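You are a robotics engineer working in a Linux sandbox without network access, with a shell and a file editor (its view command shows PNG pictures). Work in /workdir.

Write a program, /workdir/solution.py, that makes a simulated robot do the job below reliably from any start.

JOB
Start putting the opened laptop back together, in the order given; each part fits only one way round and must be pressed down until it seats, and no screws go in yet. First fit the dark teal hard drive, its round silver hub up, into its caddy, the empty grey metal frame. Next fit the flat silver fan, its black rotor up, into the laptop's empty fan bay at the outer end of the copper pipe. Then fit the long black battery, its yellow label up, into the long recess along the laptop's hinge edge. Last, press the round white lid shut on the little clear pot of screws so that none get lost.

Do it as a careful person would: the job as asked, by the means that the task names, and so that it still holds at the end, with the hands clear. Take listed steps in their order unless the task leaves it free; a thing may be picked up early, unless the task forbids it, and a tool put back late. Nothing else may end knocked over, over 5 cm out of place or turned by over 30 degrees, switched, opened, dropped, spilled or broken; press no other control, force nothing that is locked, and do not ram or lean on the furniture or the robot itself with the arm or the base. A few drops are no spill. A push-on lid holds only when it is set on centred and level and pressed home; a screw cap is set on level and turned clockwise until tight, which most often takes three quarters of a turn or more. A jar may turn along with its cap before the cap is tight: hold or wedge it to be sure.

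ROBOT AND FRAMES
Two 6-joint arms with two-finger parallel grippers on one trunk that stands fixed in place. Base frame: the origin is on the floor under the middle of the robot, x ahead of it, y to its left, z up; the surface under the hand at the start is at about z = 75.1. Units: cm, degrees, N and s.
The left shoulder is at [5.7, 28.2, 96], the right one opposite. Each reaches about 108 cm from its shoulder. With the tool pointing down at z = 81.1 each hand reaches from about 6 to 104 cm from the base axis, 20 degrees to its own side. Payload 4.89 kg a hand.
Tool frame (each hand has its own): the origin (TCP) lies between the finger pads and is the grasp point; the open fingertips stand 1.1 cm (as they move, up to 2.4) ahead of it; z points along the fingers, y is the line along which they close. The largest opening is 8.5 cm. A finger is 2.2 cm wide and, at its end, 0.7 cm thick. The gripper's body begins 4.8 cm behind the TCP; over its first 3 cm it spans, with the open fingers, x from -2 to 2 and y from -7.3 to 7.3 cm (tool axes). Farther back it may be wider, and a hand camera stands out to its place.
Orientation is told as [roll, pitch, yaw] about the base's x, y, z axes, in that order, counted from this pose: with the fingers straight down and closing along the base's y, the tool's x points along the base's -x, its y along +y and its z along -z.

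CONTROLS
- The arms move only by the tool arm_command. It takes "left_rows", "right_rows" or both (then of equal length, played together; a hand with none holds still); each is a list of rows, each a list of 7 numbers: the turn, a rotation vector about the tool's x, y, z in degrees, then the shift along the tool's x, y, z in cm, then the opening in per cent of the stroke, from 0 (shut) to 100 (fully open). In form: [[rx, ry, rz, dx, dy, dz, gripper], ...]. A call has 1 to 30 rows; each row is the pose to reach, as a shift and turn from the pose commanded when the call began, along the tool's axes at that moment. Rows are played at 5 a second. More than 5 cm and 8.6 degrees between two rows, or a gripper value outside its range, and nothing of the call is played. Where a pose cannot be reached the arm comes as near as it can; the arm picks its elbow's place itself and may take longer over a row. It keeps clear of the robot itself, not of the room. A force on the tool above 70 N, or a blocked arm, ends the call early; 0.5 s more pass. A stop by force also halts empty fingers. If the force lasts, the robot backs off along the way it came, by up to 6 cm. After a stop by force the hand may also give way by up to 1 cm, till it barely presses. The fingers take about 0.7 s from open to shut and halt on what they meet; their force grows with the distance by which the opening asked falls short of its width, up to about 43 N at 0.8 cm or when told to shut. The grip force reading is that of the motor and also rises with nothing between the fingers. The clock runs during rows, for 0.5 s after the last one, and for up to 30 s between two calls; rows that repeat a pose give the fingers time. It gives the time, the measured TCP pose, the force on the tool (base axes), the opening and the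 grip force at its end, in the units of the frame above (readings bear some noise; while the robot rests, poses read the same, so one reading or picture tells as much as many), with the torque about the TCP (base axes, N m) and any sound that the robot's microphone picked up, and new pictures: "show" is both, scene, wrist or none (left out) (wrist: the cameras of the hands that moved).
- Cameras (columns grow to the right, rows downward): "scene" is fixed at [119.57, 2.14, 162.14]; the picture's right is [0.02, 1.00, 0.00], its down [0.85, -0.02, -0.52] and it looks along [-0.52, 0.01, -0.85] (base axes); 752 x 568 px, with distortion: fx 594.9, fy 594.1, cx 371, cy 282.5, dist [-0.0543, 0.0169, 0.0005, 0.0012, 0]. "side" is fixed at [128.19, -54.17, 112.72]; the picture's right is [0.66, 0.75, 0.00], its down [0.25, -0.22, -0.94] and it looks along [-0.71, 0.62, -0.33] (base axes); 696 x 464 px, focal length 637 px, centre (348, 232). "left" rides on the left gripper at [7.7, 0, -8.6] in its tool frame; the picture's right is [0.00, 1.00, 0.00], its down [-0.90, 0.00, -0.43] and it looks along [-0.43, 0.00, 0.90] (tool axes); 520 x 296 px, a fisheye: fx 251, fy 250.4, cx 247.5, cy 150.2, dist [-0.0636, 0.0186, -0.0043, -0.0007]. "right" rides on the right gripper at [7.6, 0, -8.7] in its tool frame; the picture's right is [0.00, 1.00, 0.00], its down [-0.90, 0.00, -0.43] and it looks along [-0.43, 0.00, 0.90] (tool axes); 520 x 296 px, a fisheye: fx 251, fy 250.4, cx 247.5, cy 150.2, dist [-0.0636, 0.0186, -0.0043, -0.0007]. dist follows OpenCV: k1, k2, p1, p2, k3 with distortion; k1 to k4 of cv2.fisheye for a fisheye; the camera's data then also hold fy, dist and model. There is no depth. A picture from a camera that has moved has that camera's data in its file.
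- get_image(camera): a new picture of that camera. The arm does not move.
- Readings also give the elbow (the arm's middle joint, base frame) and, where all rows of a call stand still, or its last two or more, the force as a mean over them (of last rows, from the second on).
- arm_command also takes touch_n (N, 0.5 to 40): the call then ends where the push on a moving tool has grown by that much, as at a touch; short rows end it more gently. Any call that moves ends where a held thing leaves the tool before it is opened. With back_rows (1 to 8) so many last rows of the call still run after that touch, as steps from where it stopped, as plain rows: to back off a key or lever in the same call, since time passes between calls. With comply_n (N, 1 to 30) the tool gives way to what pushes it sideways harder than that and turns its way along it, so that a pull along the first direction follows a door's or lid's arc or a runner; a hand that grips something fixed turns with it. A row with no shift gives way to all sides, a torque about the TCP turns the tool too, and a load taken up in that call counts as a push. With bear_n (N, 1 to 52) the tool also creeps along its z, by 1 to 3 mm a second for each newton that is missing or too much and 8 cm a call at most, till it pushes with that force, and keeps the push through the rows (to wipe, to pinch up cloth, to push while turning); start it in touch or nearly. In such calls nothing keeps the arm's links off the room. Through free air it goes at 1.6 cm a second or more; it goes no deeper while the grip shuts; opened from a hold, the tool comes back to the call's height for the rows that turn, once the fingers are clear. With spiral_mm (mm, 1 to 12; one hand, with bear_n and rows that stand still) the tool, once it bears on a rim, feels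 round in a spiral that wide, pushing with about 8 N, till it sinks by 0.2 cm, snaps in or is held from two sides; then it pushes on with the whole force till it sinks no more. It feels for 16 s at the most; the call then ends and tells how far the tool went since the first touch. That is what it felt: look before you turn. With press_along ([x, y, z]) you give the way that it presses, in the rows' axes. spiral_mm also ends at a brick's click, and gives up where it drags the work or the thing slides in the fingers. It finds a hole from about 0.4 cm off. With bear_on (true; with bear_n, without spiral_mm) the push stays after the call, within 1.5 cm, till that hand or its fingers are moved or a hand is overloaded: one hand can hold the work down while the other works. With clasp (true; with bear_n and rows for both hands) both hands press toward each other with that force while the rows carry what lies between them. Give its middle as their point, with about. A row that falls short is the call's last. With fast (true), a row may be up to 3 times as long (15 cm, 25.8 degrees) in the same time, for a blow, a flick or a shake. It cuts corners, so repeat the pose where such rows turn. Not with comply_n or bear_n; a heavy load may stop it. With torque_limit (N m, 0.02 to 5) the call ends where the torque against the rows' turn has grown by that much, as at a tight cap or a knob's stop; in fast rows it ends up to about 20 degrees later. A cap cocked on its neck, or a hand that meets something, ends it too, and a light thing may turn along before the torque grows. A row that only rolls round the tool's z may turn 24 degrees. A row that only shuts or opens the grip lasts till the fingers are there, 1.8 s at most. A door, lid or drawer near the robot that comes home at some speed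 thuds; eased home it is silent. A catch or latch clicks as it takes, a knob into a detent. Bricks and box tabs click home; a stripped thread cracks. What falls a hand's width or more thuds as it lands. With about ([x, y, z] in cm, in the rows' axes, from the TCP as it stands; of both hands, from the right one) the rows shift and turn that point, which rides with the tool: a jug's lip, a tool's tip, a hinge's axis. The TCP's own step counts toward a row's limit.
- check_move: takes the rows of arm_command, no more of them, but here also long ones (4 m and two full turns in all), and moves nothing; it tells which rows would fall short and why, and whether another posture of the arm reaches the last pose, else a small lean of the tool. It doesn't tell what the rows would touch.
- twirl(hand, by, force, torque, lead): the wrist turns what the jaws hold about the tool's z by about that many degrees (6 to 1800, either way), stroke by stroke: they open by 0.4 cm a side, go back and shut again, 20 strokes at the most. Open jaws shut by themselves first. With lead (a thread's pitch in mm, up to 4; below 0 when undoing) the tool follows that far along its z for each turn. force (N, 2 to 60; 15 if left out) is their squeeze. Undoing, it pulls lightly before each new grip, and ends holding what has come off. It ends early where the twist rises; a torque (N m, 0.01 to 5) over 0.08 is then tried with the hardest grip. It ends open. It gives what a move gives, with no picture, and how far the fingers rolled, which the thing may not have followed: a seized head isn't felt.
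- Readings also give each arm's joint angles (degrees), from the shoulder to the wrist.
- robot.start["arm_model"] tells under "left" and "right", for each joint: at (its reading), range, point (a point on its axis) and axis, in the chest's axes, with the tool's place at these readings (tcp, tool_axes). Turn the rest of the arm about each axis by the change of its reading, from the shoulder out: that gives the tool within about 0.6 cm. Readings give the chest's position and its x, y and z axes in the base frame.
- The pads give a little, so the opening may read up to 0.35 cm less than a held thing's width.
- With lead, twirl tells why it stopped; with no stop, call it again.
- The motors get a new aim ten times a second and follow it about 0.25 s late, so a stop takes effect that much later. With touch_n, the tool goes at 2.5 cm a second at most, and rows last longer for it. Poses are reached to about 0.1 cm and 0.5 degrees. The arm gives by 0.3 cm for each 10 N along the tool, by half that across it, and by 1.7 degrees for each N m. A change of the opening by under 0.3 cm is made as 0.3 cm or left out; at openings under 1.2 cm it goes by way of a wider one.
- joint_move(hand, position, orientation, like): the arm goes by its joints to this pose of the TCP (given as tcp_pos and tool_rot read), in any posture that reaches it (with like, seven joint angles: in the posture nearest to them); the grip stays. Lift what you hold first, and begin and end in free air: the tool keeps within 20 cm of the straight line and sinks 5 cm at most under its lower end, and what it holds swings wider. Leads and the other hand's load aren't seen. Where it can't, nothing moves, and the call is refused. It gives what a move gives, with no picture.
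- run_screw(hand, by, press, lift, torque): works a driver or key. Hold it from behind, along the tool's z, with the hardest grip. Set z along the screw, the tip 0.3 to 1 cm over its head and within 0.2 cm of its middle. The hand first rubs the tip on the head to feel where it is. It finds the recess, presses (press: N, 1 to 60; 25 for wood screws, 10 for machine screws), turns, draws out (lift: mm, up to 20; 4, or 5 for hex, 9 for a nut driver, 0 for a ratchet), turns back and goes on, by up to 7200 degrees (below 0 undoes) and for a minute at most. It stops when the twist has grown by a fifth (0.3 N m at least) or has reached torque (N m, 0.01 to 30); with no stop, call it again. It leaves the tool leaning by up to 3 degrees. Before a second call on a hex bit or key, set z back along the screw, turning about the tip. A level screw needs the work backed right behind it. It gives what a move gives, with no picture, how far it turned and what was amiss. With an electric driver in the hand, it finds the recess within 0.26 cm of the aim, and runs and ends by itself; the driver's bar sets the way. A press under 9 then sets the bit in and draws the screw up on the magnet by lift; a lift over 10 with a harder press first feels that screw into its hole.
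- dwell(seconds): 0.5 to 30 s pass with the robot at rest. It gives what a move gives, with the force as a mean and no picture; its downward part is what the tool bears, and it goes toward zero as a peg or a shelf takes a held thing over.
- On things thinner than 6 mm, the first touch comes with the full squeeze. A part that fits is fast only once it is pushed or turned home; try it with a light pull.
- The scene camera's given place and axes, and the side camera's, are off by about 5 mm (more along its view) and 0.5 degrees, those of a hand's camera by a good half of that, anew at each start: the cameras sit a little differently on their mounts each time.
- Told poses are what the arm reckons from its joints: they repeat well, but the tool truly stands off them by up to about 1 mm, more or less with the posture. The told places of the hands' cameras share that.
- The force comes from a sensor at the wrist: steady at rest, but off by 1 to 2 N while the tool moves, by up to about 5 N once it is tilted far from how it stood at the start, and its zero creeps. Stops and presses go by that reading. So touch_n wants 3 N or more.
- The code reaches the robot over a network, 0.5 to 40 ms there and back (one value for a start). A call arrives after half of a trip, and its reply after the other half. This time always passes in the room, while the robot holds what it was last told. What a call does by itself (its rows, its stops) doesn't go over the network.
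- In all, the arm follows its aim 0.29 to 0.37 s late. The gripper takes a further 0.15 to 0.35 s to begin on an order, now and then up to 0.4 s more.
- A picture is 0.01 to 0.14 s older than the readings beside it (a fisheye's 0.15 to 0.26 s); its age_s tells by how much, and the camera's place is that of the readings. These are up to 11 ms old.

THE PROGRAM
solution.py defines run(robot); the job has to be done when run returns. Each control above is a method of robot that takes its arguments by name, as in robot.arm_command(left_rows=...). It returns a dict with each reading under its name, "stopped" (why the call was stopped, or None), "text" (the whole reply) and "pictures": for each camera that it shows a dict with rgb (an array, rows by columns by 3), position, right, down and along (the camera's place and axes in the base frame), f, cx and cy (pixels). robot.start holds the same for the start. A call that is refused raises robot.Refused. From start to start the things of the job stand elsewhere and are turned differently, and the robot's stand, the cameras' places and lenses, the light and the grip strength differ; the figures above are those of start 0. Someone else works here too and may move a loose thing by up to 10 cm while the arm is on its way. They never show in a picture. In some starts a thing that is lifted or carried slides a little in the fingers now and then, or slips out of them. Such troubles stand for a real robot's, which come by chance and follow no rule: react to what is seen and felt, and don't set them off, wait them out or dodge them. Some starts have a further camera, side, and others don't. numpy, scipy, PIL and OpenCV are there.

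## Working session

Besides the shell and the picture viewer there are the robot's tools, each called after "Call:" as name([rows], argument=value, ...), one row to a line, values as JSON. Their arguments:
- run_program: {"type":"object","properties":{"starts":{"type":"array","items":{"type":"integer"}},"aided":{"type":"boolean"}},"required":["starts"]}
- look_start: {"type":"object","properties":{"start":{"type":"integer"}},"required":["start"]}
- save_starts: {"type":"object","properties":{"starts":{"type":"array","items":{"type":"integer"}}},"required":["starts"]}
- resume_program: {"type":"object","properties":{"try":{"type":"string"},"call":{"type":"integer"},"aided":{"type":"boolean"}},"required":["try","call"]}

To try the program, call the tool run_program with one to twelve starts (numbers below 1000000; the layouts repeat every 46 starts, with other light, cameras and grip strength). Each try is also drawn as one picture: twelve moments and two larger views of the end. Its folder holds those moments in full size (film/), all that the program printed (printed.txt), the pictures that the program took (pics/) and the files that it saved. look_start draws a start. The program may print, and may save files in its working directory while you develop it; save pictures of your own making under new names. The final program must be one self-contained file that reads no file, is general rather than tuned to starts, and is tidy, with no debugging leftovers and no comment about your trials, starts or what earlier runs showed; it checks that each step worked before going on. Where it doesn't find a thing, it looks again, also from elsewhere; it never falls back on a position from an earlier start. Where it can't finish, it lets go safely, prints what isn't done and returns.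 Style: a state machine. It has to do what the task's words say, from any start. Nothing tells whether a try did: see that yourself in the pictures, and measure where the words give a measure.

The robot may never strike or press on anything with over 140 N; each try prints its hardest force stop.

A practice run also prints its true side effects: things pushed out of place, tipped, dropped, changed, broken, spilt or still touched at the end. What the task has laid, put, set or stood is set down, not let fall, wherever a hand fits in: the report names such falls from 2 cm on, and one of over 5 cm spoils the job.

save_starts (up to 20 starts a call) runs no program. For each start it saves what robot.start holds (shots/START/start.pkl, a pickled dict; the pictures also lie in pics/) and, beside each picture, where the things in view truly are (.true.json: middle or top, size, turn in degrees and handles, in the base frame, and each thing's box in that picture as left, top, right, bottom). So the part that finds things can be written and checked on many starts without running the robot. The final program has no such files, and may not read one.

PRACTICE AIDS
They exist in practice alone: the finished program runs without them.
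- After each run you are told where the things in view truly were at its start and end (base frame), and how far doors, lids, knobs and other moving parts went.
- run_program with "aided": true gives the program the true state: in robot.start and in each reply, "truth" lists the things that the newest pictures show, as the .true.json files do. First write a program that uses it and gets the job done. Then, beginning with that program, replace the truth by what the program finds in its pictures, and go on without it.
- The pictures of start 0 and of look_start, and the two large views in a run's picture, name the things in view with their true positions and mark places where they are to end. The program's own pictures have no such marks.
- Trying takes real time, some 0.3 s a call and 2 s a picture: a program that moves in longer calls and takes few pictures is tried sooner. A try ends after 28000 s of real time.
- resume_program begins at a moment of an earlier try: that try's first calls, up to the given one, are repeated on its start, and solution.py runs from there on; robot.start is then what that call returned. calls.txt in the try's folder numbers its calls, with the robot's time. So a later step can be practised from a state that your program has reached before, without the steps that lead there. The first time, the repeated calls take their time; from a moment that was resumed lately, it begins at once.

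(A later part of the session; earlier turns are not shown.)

```bash
cd /workdir && ls -la . dev src tmp runs && cat src/a_head.py src/b_draw.py
```

```text
.:
total 48
drwxr-xr-x  9 agent agent 4096 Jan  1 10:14 .
drwxr-xr-x 22 root  root  4096 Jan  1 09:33 ..
drwxr-xr-x  2 agent agent 4096 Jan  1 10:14 dev
drwxr-xr-x  2 agent agent 4096 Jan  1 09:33 pics
drwxr-xr-x  8 agent agent 4096 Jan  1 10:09 runs
drwxr-xr-x 48 agent agent 4096 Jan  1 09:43 shots
-rw-r--r--  1 agent agent 6224 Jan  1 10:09 solution.py
drwxr-xr-x  2 agent agent 4096 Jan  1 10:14 src
drwxr-xr-x  3 agent agent 4096 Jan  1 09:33 start0
drwxr-xr-x  2 agent agent 4096 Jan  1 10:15 tmp

dev:
total 56
drwxr-xr-x 2 agent agent 4096 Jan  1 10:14 .
drwxr-xr-x 9 agent agent 4096 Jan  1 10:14 ..
-rw-r--r-- 1 agent agent 5383 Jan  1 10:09 base.py
-rw-r--r-- 1 agent agent 5070 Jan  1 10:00 calib.py
-rw-r--r-- 1 agent agent 2200 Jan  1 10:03 exp4.py
-rw-r--r-- 1 agent agent  841 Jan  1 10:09 exp5.py
-rw-r--r-- 1 agent agent 1747 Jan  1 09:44 explore1.py
-rw-r--r-- 1 agent agent 1086 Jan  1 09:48 explore2.py
-rw-r--r-- 1 agent agent 1971 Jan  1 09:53 explore3.py
-rw-r--r-- 1 agent agent 4076 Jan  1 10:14 models0.py
-rw-r--r-- 1 agent agent 3223 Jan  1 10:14 refine.py
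-rw-r--r-- 1 agent agent 2363 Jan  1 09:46 viz.py

runs:
total 32
drwxr-xr-x 8 agent agent 4096 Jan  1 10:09 .
drwxr-xr-x 9 agent agent 4096 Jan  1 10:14 ..
drwxr-xr-x 3 agent agent 4096 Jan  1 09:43 004_start3
drwxr-xr-x 4 agent agent 4096 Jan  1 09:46 005_start3
drwxr-xr-x 4 agent agent 4096 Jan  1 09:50 006_start3
drwxr-xr-x 4 agent agent 4096 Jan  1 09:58 007_start8
drwxr-xr-x 4 agent agent 4096 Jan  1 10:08 008_start8
drwxr-xr-x 4 agent agent 4096 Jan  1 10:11 009_start8

src:
total 32
drwxr-xr-x 2 agent agent  4096 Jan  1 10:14 .
drwxr-xr-x 9 agent agent  4096 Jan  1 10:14 ..
-rw-r--r-- 1 agent agent  2352 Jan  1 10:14 a_head.py
-rw-r--r-- 1 agent agent  4295 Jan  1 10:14 b_draw.py
-rw-r--r-- 1 agent agent 10767 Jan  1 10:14 d_see.py

tmp:
total 28996
drwxr-xr-x 2 agent agent     4096 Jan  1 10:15 .
drwxr-xr-x 9 agent agent     4096 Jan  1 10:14 ..
-rw-r--r-- 1 agent agent  1837774 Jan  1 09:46 a.png
-rw-r--r-- 1 agent agent  1811071 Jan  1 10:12 b.png
-rw-r--r-- 1 agent agent      310 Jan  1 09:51 cal3.pkl
-rw-r--r-- 1 agent agent      276 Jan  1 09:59 cal8.pkl
-rw-r--r-- 1 agent agent 14191494 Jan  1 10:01 lap.pkl
-rw-r--r-- 1 agent agent     5565 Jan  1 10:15 models1.pkl
-rw-r--r-- 1 agent agent  3934398 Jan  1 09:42 s0.png
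-rw-r--r-- 1 agent agent  3997902 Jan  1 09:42 s1.png
-rw-r--r-- 1 agent agent  3871512 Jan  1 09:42 s2.png
-rw-r--r-- 1 agent agent      580 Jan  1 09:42 sheet.py
-rw-r--r-- 1 agent agent      535 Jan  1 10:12 t.py
"""Put the hard drive, the fan and the battery back in place and shut the pot of screws.

Every thing is known by a small drawing of its top side. A drawing is searched for in a
picture, then fitted to the picture's edges, which gives the thing's pose. A state machine
takes each part through the same states: find, pick, carry, set down, inspect and press.
Units are cm, degrees and N; poses are in the robot's base frame.
"""
from dataclasses import dataclass, field
from itertools import product

import cv2
import numpy as np
from scipy.ndimage import gaussian_filter1d
from scipy.spatial.transform import Rotation

UP = np.array([0.0, 0.0, 1.0])
TABLE_Z = 75.1


# ------------------------------------------------------------------ geometry

def wrap(angle):
    return (angle + 180.0) % 360.0 - 180.0


def turn(vector):
    return Rotation.from_rotvec(vector, degrees=True).as_matrix()


def along(angle):
    return np.array([np.cos(np.radians(angle)), np.sin(np.radians(angle)), 0.0])


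class Pose:
    """A place p and the axes R (as columns) of a frame."""

    def __init__(self, p, R):
        self.p, self.R = np.array(p, float), np.array(R, float)

    @staticmethod
    def flat(x, y, z=0.0, yaw=0.0):
        return Pose([x, y, z], turn(UP * yaw))

    def __matmul__(self, other):
        return Pose(self.p + self.R @ other.p, self.R @ other.R)

    def __call__(self, points):
        return np.asarray(points, float) @ self.R.T + self.p

    def inverse(self):
        return Pose(-self.R.T @ self.p, self.R.T)

    def moved(self, shift):
        return Pose(self.p + shift, self.R)

    def raised(self, height):
        return self.moved(UP * height)

    def at_height(self, z):
        return self.raised(z - self.p[2])

    def nudged(self, step):
        """The pose shifted by step[:3] and turned by step[3:], both along its own axes."""
        return self @ Pose(step[:3], turn(step[3:]))

    @property
    def yaw(self):
        return float(np.degrees(np.arctan2(self.R[1, 0] - self.R[0, 1], self.R[0, 0] + self.R[1, 1])))

    @property
    def tilt(self):
        return float(np.degrees(np.arccos(min(1.0, abs(self.R[2, 2])))))

    def levelled(self):
        return Pose.flat(*self.p, self.yaw)


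def apart(a, b):
    """The level distance between two poses."""
    return float(np.linalg.norm((a.p - b.p)[:2]))


# ------------------------------------------------------------------ drawings of the things

CLOTH, BLACK, DARK, GREY = (95, 60, 44), (28, 28, 26), (52, 52, 48), (95, 95, 92)
STEEL, PALE, WHITE = (140, 138, 132), (170, 172, 168), (205, 203, 198)
TEAL, BLUE, SKY, GREEN = (32, 72, 70), (58, 80, 105), (65, 115, 165), (48, 96, 52)
GOLD, YELLOW, COPPER = (150, 122, 60), (212, 188, 55), (172, 105, 65)


def box(x0, x1, y0, y1):
    return [(x0, y0), (x1, y0), (x1, y1), (x0, y1)]


def disc(x, y, radius):
    return [(x + radius * np.cos(a), y + radius * np.sin(a)) for a in np.radians(np.arange(0, 360, 7.5))]


class Drawing:
    """A thing's top side as patches (colour, height, outline), painted in their order.

    The edges of patches with a height are used for fitting; those with None only give the look.
    """
    GRAIN = 0.02

    def __init__(self, name, top, patches, round_=False, pitch=0.2):
        self.name, self.top, self.round = name, top, round_
        corners = np.concatenate([outline for _, _, outline in patches])
        self.low, self.high = corners.min(0), corners.max(0)
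        self.hull = cv2.convexHull(corners.astype(np.float32))[:, 0]
        self.origin = self.low - 1.5
        width, height = np.ceil((self.high + 1.5 - self.origin) / self.GRAIN).astype(int)
        self.paint = np.full((height, width, 3), CLOTH, np.uint8)
        self.cover = np.zeros((height, width), np.uint8)
        for colour, _, outline in patches:
            outline = [np.round(self.pixels(outline) * 16).astype(np.int32)]
            cv2.fillPoly(self.paint, outline, colour, shift=4)
            cv2.fillPoly(self.cover, outline, 255, shift=4)
        samples = np.concatenate([self.trace(z, outline, pitch, k)
                                  for k, (_, z, outline) in enumerate(patches) if z is not None])
        sides = [self.colours(samples[:, :2] + d * samples[:, 3:5]) for d in (-0.04, 0.04)]
        samples = samples[np.abs(sides[0] - sides[1]).max(1) > 15]
        self.points, self.normals, self.patch = samples[:, :3], samples[:, 3:6], samples[:, 6].astype(int)

    @staticmethod
    def trace(z, outline, pitch, number):
        """Points along an outline, with their normals and the patch's number."""
        loop = np.array(list(outline) + [outline[0]], float)
        run = np.r_[0, np.cumsum(np.linalg.norm(np.diff(loop, axis=0), axis=1))]
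        count = max(8, int(run[-1] / pitch))
        spots = (np.arange(count) + 0.5) * run[-1] / count
        before, at, after = (np.c_[np.interp(s, run, loop[:, 0]), np.interp(s, run, loop[:, 1])]
                             for s in ((spots + d) % run[-1] for d in (-0.07, 0, 0.07)))
        chord = after - before
        length = np.linalg.norm(chord, axis=1)
        rows = np.c_[at, np.full(count, z), chord[:, 1] / length, -chord[:, 0] / length,
                     np.zeros(count), np.full(count, number)]
        return rows[length > 0.135]

    def pixels(self, points):
        return (np.asarray(points) - self.origin) / self.GRAIN

    def colours(self, points):
        return sample(self.paint, self.pixels(points))

    def template(self, yaw, grain):
        """The colours and the weights of the drawing turned by yaw, centred on its origin."""
        frame = Pose.flat(0, 0, 0, yaw)
        half = np.ceil((np.abs(self.hull @ frame.R[:2, :2].T).max(0) + 0.6) / grain).astype(int)
        fine = [(np.arange((2 * h + 1) * 3) - 3 * h - 1) * grain / 3 for h in half]
        spots = self.pixels(np.dstack(np.meshgrid(*fine)) @ frame.R[:2, :2])
        colour, cover = (cv2.resize(sample(layer, spots), tuple(2 * half + 1), interpolation=cv2.INTER_AREA)
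                         for layer in (self.paint, self.cover))
        rim = cv2.dilate(cover, cv2.getStructuringElement(cv2.MORPH_ELLIPSE, (2 * int(0.55 / grain) + 1,) * 2))
        return cv2.GaussianBlur(colour, (0, 0), 0.7), (rim > 20).astype(np.float32), half


def sample(image, pixels):
    """The image's values at the given (column, row) places, of any shape."""
    pixels = np.asarray(pixels, np.float32)
    grid = pixels.reshape(len(pixels), -1, 2)
    values = cv2.remap(image, grid, None, cv2.INTER_LINEAR, borderMode=cv2.BORDER_REPLICATE)
    return values.reshape(pixels.shape[:-1] + image.shape[2:]).astype(np.float32)
```

```bash
cd /workdir && cat src/d_see.py && cat dev/base.py
```

```text
# ------------------------------------------------------------------ seeing

LYING = (5.0, 5.0, 0.0, 0.0, 0.0, 30.0)      # how far a pose may differ from the guess: shifts, turns
LOOSE = (2.0, 2.0, 0.4, 5.0, 5.0, 20.0)
MOUNT_PLAY = (0.4, 0.4, 0.4, 0.4, 0.4, 0.4)


class View:
    """A picture with its camera. A hand camera's view also knows the hand, which hides things."""

    def __init__(self, picture, mount=None, tool=None, opening=None):
        self.data, self.tool, self.opening = picture, tool, opening
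        self.rgb = np.asarray(picture["rgb"], np.float32)
        axes = np.array([picture[name] for name in ("right", "down", "along")], float).T
        self.told = Pose(picture["position"], Rotation.from_matrix(axes).as_matrix())
        self.camera = self.told if mount is None else self.told.nudged(mount)
        self.screens = []

    def project(self, points, camera=None):
        x, y, z = np.moveaxis((camera or self.camera).inverse()(points), -1, 0)
        k = self.data.get("dist")
        if self.data.get("model") == "fisheye":
            radius = np.hypot(x, y) + 1e-9
            angle = np.minimum(np.arctan2(radius, z), 1.35)
            scale = angle * np.polyval([k[3], k[2], k[1], k[0], 1], angle ** 2) / radius
            x, y = x * scale, y * scale
        else:
            x, y = np.clip(x / np.maximum(z, 1e-3), -1.5, 1.5), np.clip(y / np.maximum(z, 1e-3), -1.5, 1.5)
            if k is not None:
                r2 = x * x + y * y
                gain = np.polyval([k[4], k[1], k[0], 1], r2)
                x, y = (x * gain + 2 * k[2] * x * y + k[3] * (r2 + 2 * x * x),
                        y * gain + 2 * k[3] * x * y + k[2] * (r2 + 2 * y * y))
        return np.stack([self.data["f"] * x + self.data["cx"],
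                         self.data.get("fy", self.data["f"]) * y + self.data["cy"]], -1)

    def shows(self, points):
        """Which points lie in the picture and are hidden neither by the hand nor by a screen."""
        pixels = self.project(points)
        shown = ((pixels > 3) & (pixels < np.array(self.rgb.shape[1::-1]) - 4)).all(-1)
        if self.tool is not None:
            shown &= np.linalg.norm(pixels - [self.data["cx"], self.data["cy"]], axis=-1) < 215
            eye, ends = (self.tool.inverse()(p) for p in (self.camera.p, points))
            for x in (1.3, 0.0, -1.3):
                share = (eye[0] - x) / np.maximum(eye[0] - ends[..., 0], 1e-3)
                _, y, z = np.moveaxis(eye + (ends - eye) * share[..., None], -1, 0)
                behind = tip_reach(self.opening) + 0.25 - z
                beside = np.abs(y) - self.opening / 2
                finger = (beside > -0.2 - 1.2 * np.maximum(behind - 3.5, 0)) & (beside < 1.2 + 0.9 * behind)
                shown &= ~((share < 1.03) & (behind > 0) & (finger | (z < -3.6)))
        for drawing, pose in self.screens:
            eye, ends = (pose.inverse()(p) for p in (self.camera.p, points))
            for z in (0.0, drawing.top):
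                share = (eye[2] - z) / np.maximum(eye[2] - ends[..., 2], 1e-3)
                spot = (eye + (ends - eye) * share[..., None])[..., :2]
                inside = (np.linalg.norm(spot, axis=-1) < drawing.high[0] + 0.1 if drawing.round else
                          ((spot > drawing.low - 0.05) & (spot < drawing.high + 0.05)).all(-1))
                shown &= ~(inside & (share < 1.0))
        return shown

    def from_above(self, area, z, grain):
        """The picture laid flat on a plane, rows along y; its known part; the first cell's place."""
        xs, ys = (np.arange(low, high, grain) for low, high in area)
        points = np.dstack(np.meshgrid(xs, ys) + (np.full((len(ys), len(xs)), z),))
        blur = 0.4 * grain * self.data["f"] / (1.2 * (self.camera.p[2] - z))
        return (sample(cv2.GaussianBlur(self.rgb, (0, 0), blur), self.project(points)),
                self.shows(points), points[0, 0])


def tones(rgb):
    """Brightness and two colour differences, in which light and colour cast are mere offsets."""
    r, g, b = np.moveaxis(np.log(rgb + 12.0), -1, 0)
    return np.dstack([(r + g + b) / 3, 2.5 * (r - g), 1.5 * (g - b)]).astype(np.float32)


def search(drawing, view, area, z, count=4):
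    """The likeliest poses of a thing that lies at height z, with their likeness."""
    size = np.max(drawing.high - drawing.low)
    grain = float(np.clip(size / 45, 0.11, 0.3 if drawing is BATTERY else 0.55))
    area = [(low - size / 2, high + size / 2) for low, high in area]
    rgb, known, corner = view.from_above(area, z + drawing.top, grain)
    if known.sum() < 50:
        return []
    image = tones(rgb)
    image = (image - np.median(image[known], 0)) * known[..., None]
    energy = (image ** 2).sum(2)
    best, best_yaw = np.zeros(known.shape, np.float32), np.zeros(known.shape)
    for yaw in [0] if drawing.round else np.arange(-180, 180, 4 if drawing is BATTERY else 7.5):
        colours, weight, half = drawing.template(yaw, grain)
        weight /= weight.sum()
        pattern = tones(colours)
        pattern -= np.tensordot(weight, pattern, 2)
        spread = np.sum(weight[..., None] * pattern ** 2)

        def summed(layer, kernel):
            return cv2.filter2D(layer, -1, kernel, borderType=cv2.BORDER_CONSTANT)

        match = sum(summed(image[..., c], weight * pattern[..., c]) for c in range(3))
        variance = summed(energy, weight) - (summed(image, weight) ** 2).sum(2)
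        likeness = match / np.sqrt(spread * (np.maximum(variance, 0) + 0.1 * spread))
        best_yaw[likeness > best] = yaw
        best = np.maximum(best, likeness)
    found = []
    for _ in range(count):
        _, likeness, _, (column, row) = cv2.minMaxLoc(best)
        if likeness < 0.3:
            break
        found.append((likeness, Pose.flat(corner[0] + column * grain, corner[1] + row * grain, z,
                                          best_yaw[row, column])))
        cv2.circle(best, (column, row), int(max(2.0, size / 4) / grain), 0, -1)
    return found


def match_edges(drawing, pose, view, reach):
    """For each edge point in view: where the picture shows it, within reach pixels across the edge.

    Gives the points' numbers, their places and normals in the picture, and how alike they look.
    """
    numbers = np.flatnonzero(view.shows(pose(drawing.points)))
    if len(numbers) == 0:
        return numbers, np.zeros((0, 2)), np.zeros((0, 2)), np.zeros(0)
    points, normals = drawing.points[numbers], drawing.normals[numbers]
    at = view.project(pose(points))
    across, tangent = ((view.project(pose(points + 0.01 * d)) - at) / 0.01 for d in (normals, np.cross(UP, normals)))
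    tangent /= np.linalg.norm(tangent, axis=1, keepdims=True) + 1e-9
    normal = tangent[:, ::-1] * [1, -1]
    scale = np.sum(across * normal, 1)
    normal *= np.sign(scale)[:, None]
    steps = np.arange(-24, 25) / 6 / np.maximum(np.abs(scale), 1.0)[:, None]
    expected = drawing.colours(points[:, None, :2] + steps[..., None] * normals[:, None, :2])
    expected = gaussian_filter1d(expected, 5.0, axis=1, order=1, mode="nearest")[:, 9:40:3] * 6
    offsets = np.arange(-2 * reach - 8, 2 * reach + 9) / 2
    line = at[:, None] + offsets[:, None] * normal[:, None]
    seen = sum(sample(view.rgb, line + side * tangent[:, None]) for side in (-1, 0, 1)) / 3
    seen = gaussian_filter1d(seen, 0.8, axis=1, order=1, mode="nearest")[:, 2:-2] * 2
    windows = np.lib.stride_tricks.sliding_window_view(seen, expected.shape[1], axis=1)
    wanted = np.sum(expected ** 2, (1, 2))[:, None] + 1e-6
    overlap = np.einsum("nsck,nkc->ns", windows, expected)
    likeness = overlap / np.sqrt(wanted * (np.sum(windows ** 2, (2, 3)) + 0.02 * wanted + 6))
    merit = np.maximum(likeness, 0) ** 2 * np.minimum(overlap / wanted, 0.6) * (1 - 0.3 * np.linspace(-1, 1, likeness.shape[1]) ** 2)
    peak = (overlap[:, 1:-1] >= overlap[:, :-2]) & (overlap[:, 1:-1] >= overlap[:, 2:])
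    rows, k = np.arange(len(at)), np.argmax(merit[:, 1:-1] * peak, 1) + 1
    before, top, after = (overlap[rows, k + d] for d in (-1, 0, 1))
    shift = (k + np.clip(0.5 * (after - before) / np.maximum(2 * top - before - after, 1e-6), -1, 1) - 2 * reach - 1) / 2
    return numbers, at + shift[:, None] * normal, normal, likeness[rows, k] * peak[rows, k - 1]


@dataclass
class Sighting:
    pose: Pose
    fit: float                  # the share of the edges in view that lie where the drawing has them
    shown: float                # the share of the drawing's edges that were in view
    mount: np.ndarray = None


def fit_drawing(drawing, guess, views, play=LYING, reaches=(12, 6, 3, 2), mount=None):
    """Fit a pose to the edges in the views; with a mount given, fit the camera's mount as well."""
    play = np.r_[play, MOUNT_PLAY if mount is not None else np.zeros(6)]
    play[5] *= not drawing.round
    free = np.flatnonzero(play)
    state = np.r_[np.zeros(6), np.zeros(6) if mount is None else mount]

    def misfit(state):
        pose = guess.nudged(state[:6])
        return np.concatenate([
            np.sum((view.project(pose(drawing.points[numbers]), None if mount is None else view.told.nudged(state[6:]))
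                    - at) * normal, 1) for view, (numbers, at, normal, _) in zip(views, matches)])

    for reach in reaches:
        if mount is not None:
            for view in views:
                view.camera = view.told.nudged(state[6:])
        matches = [match_edges(drawing, guess.nudged(state[:6]), view, reach) for view in views]
        likeness = np.concatenate([match[3] for match in matches])
        if len(likeness) < 12:
            return Sighting(guess, 0.0, 0.0, mount)
        errors = misfit(state)
        slopes = np.array([misfit(state + 0.01 * np.eye(12)[k]) - errors for k in free]).T / 0.01
        step = np.zeros(len(free))
        for width in np.geomspace(reach / 2, max(reach / 8, 0.4), 8):
            weights = np.clip((likeness - 0.4) / 0.5, 0, 1) ** 2 / (1 + ((errors + slopes @ step) / width) ** 2) ** 2
            step = -np.linalg.solve((slopes.T * weights) @ slopes + np.diag(play[free] ** -2.0),
                                    (slopes.T * weights) @ errors + state[free] / play[free] ** 2)
        state[free] += step
    agreeing = (np.abs(misfit(state)) < 0.8) & (likeness > 0.6)
    shown = len(np.unique(np.concatenate([match[0] for match in matches]))) / len(drawing.points)
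    return Sighting(guess.nudged(state[:6]), float(agreeing.mean()), shown, state[6:])


def tip_reach(opening):
    """How far the fingertips stand ahead of the TCP: they swing forward as the hand shuts."""
    return float(np.interp(opening, [0, 1.7, 3.0, 3.7, 4.7, 5.9, 7.0, 7.8, 8.5],
                           [2.36, 2.41, 2.32, 2.24, 2.10, 1.89, 1.61, 1.33, 1.07]))

import numpy as np, cv2, pickle, time
from scipy.spatial.transform import Rotation as Rot
DOWN=np.diag([-1.,1.,-1.])
def rpy2R(r): return Rot.from_euler('xyz',r,degrees=True).as_matrix()@DOWN
def rotv(v): return Rot.from_rotvec(v,degrees=True).as_matrix()
def toolR(yaw,tilt=0.):
    return rpy2R([0,0,yaw])@Rot.from_euler('y',tilt,degrees=True).as_matrix()
def wrap(a): return (a+180.)%360.-180.
def split(R):
    z=-R[:,2]; ax=np.cross([0,0,1.],z); n=np.linalg.norm(ax)
    lean=ax/n*np.degrees(np.arctan2(n,z[2])) if n>1e-9 else np.zeros(3)
    M=rotv(-lean)@R@DOWN
    return np.degrees(np.arctan2(M[1,0],M[0,0])),lean
TIPW=[0,1.72,3.04,3.72,4.72,5.92,7.03,7.83,8.53];TIPD=[2.36,2.41,2.32,2.24,2.10,1.89,1.60,1.32,1.06]
def tip(w): return float(np.interp(w,TIPW,TIPD))
class Arm:
    def __init__(s,robot,side):
        s.robot=robot;s.side=side;s.sg=1 if side=='left' else -1;s.upd(robot.start);s.sync();s.grip=min(100.,s.w/8.5*100)
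        if s.r[side+'_grasp_force']>5: s.grip=max(0,(s.w-1)/8.5*100)
    def sync(s): s.cp=s.p.copy();s.cR=s.R.copy()
    def upd(s,r):
        s.r=r;s.p=np.array(r[s.side+'_tcp_pos'],float);s.R=rpy2R(r[s.side+'_tool_rot'])
        s.F=np.array(r[s.side+'_wrist_force']);s.w=r[s.side+'_grip_width'];s.M=np.array(r[s.side+'_moment'])
    def heading(s,p,R):
        W=np.array(p)-24.2*R[:,2]-[6,42*s.sg,96]
        return np.degrees(np.arctan2(W[1],W[0])+s.sg*np.arcsin(13.4/np.hypot(*W[:2]))),W
    def reach(s,p,R):
        h,W=s.heading(p,R); n=np.array([-np.sin(np.radians(h)),np.cos(np.radians(h)),0])
        a=np.cross(R[:,2],n);a/=np.linalg.norm(a); J=W-10*a; J-=n*(J@n)
        return np.linalg.norm(J),np.degrees(np.arctan2(np.cross(a,-R[:,0])@-R[:,2],a@-R[:,0]))
    def path(s,p,R,step):
        y0,l0=split(s.cR);y1,l1=split(R);h0=s.heading(s.cp,s.cR)[0];h1=s.heading(p,R)[0]
        y0=h0+wrap(y0-h0);y1=h1+wrap(y1-h1)
        n=int(max(1,np.ceil(np.linalg.norm(p-s.cp)/step),np.ceil((abs(y1-y0)+np.linalg.norm(l1-l0))/8.)))
        return [(s.cp+(p-s.cp)*t,rotv(l0+(l1-l0)*t)@toolR(y0+(y1-y0)*t)) for t in np.arange(1,n+1)/n]
    def play(s,poses,**kw):
        for i in range(0,len(poses),21):
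            ch=poses[i:i+21]
            rows=[[*map(float,Rot.from_matrix(s.cR.T@R).as_rotvec(degrees=True)),*map(float,s.cR.T@(p-s.cp)),s.grip] for p,R in ch]
            r=s.robot.arm_command(**{s.side+'_rows':rows},**kw); s.upd(r); s.cp,s.cR=ch[-1]
            if r['stopped'] or 'bear_n' in kw or np.linalg.norm(s.p-s.cp)>2.5: s.sync()
            if r['stopped']: break
        return r
    def go(s,p=None,R=None,grip=None,step=4.5,hold=0,**kw):
        if grip is not None: s.grip=float(np.clip(grip,0,100))
        if R is None: R=s.cR
        if p is None: p=s.cp
        P=s.path(np.array(p,float),R,step)
        return s.play(P+[P[-1]]*hold,**kw)
    def dwell(s,t=.5): r=s.robot.dwell(seconds=t); s.upd(r); return r
    def st(s,tag=''):
        r=s.r
        known=('stops so far','left_','right_','chest','time','left joints','right joints')
        extra=[l[:200] for l in r['text'].split('\n') if not l.startswith(known) and 'by as much as was asked' not in l]
        print('%-9s t%.0f'%(tag,r['time']),s.p,np.round(s.p-s.cp,2),r[s.side+'_tool_rot'],'F',s.F,'M',s.M,'w',s.w,r[s.side+'_grasp_force'],'STOP' if r['stopped'] else '',*extra)
def truth(r): return {t['name']:t for t in r.get('truth',[])}
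shots=[]
def snap(A,tag,cam=None):
    r=A.robot.get_image(camera=cam or A.side); p=r['pictures'][cam or A.side]
    shots.append(dict(tag=tag,pic=p,p=A.p.copy(),R=A.R.copy(),side=A.side,truth=r.get('truth'),w=A.w))
    pickle.dump(shots,open('shots.pkl','wb'))
    return r
def view(A,tag,c,h,yaw,tilt=0.,back=5.):
    R=toolR(yaw,tilt)
    u=np.array([np.cos(np.radians(yaw)),np.sin(np.radians(yaw)),0])
    cam=np.array([c[0],c[1],75.1+h])-u*back
    p=cam-R@np.array([7.65,0,-8.6])
    D,j=A.reach(p,R)
    if D>81.3 or abs(j)>172 or p[2]<79.3: print('skip',tag,yaw,tilt,D,j,p); return
    if abs(split(R)[1]).max()>5 or abs(split(A.cR)[1]).max()>5:
        A.go(np.r_[A.cp[:2],max(A.cp[2],84)]);A.go(np.r_[p[:2],max(p[2],84)],R)
    A.go(p,R,hold=5); A.st('%d %s'%(len(shots),tag)); print('     reach',np.round([D,j],1),A.r[A.side+'_joint angles'])
    return snap(A,tag)
def loc(c,yaw,x,y,z=0):
    a=np.radians(yaw); return np.array([c[0]+x*np.cos(a)-y*np.sin(a),c[1]+x*np.sin(a)+y*np.cos(a),75.1+z])
def tr(A,*names,cam='scene'):
    r=snap(A,'tr',cam); T=truth(r)
    for n in names:
        if n in T: t=T[n]; print('    truth',n,t['centre'],t.get('yaw'),t.get('tilt'),t.get('foot_top_z'))
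def pick(A,c,yaw,w,h,extra=1.0):
    R=toolR(yaw); p=np.array([c[0],c[1],c[2]+h+tip(w)])
    A.go(np.r_[A.cp[:2],max(A.cp[2],84)]); A.go(p+[0,0,5],R,grip=(w+extra)/8.5*100)
    A.go(p,step=1,hold=1); A.st('down')
    A.go(grip=(w-1)/8.5*100,hold=5); A.st('shut')
    A.go(p+[0,0,5],step=1.5,hold=2); A.st('lifted')
def lower(A,p,R,n=4,start=1.2):
    A.go(np.r_[p[:2],A.cp[2]],R); A.go(p+[0,0,start],hold=3); A.st('above'); snap(A,'above')
    A.go(p+[0,0,-.3],step=.1,touch_n=n); A.st('touch')
def press(A,p,yaw,w,fs=(5,15,30,45)):
    A.go(np.r_[A.cp[:2],p[2]+tip(w)+2]);A.go(p+[0,0,tip(w)+2],toolR(yaw),grip=w/8.5*100,hold=3)
    A.go(p+[0,0,tip(w)-.5],step=.15,touch_n=3); A.st('ptouch')
    for f in fs:
        A.go(hold=10,bear_n=f); A.st('bear%d'%f)
    A.go(A.p+[0,0,5],step=1,hold=2); A.sync(); A.st('off')
```

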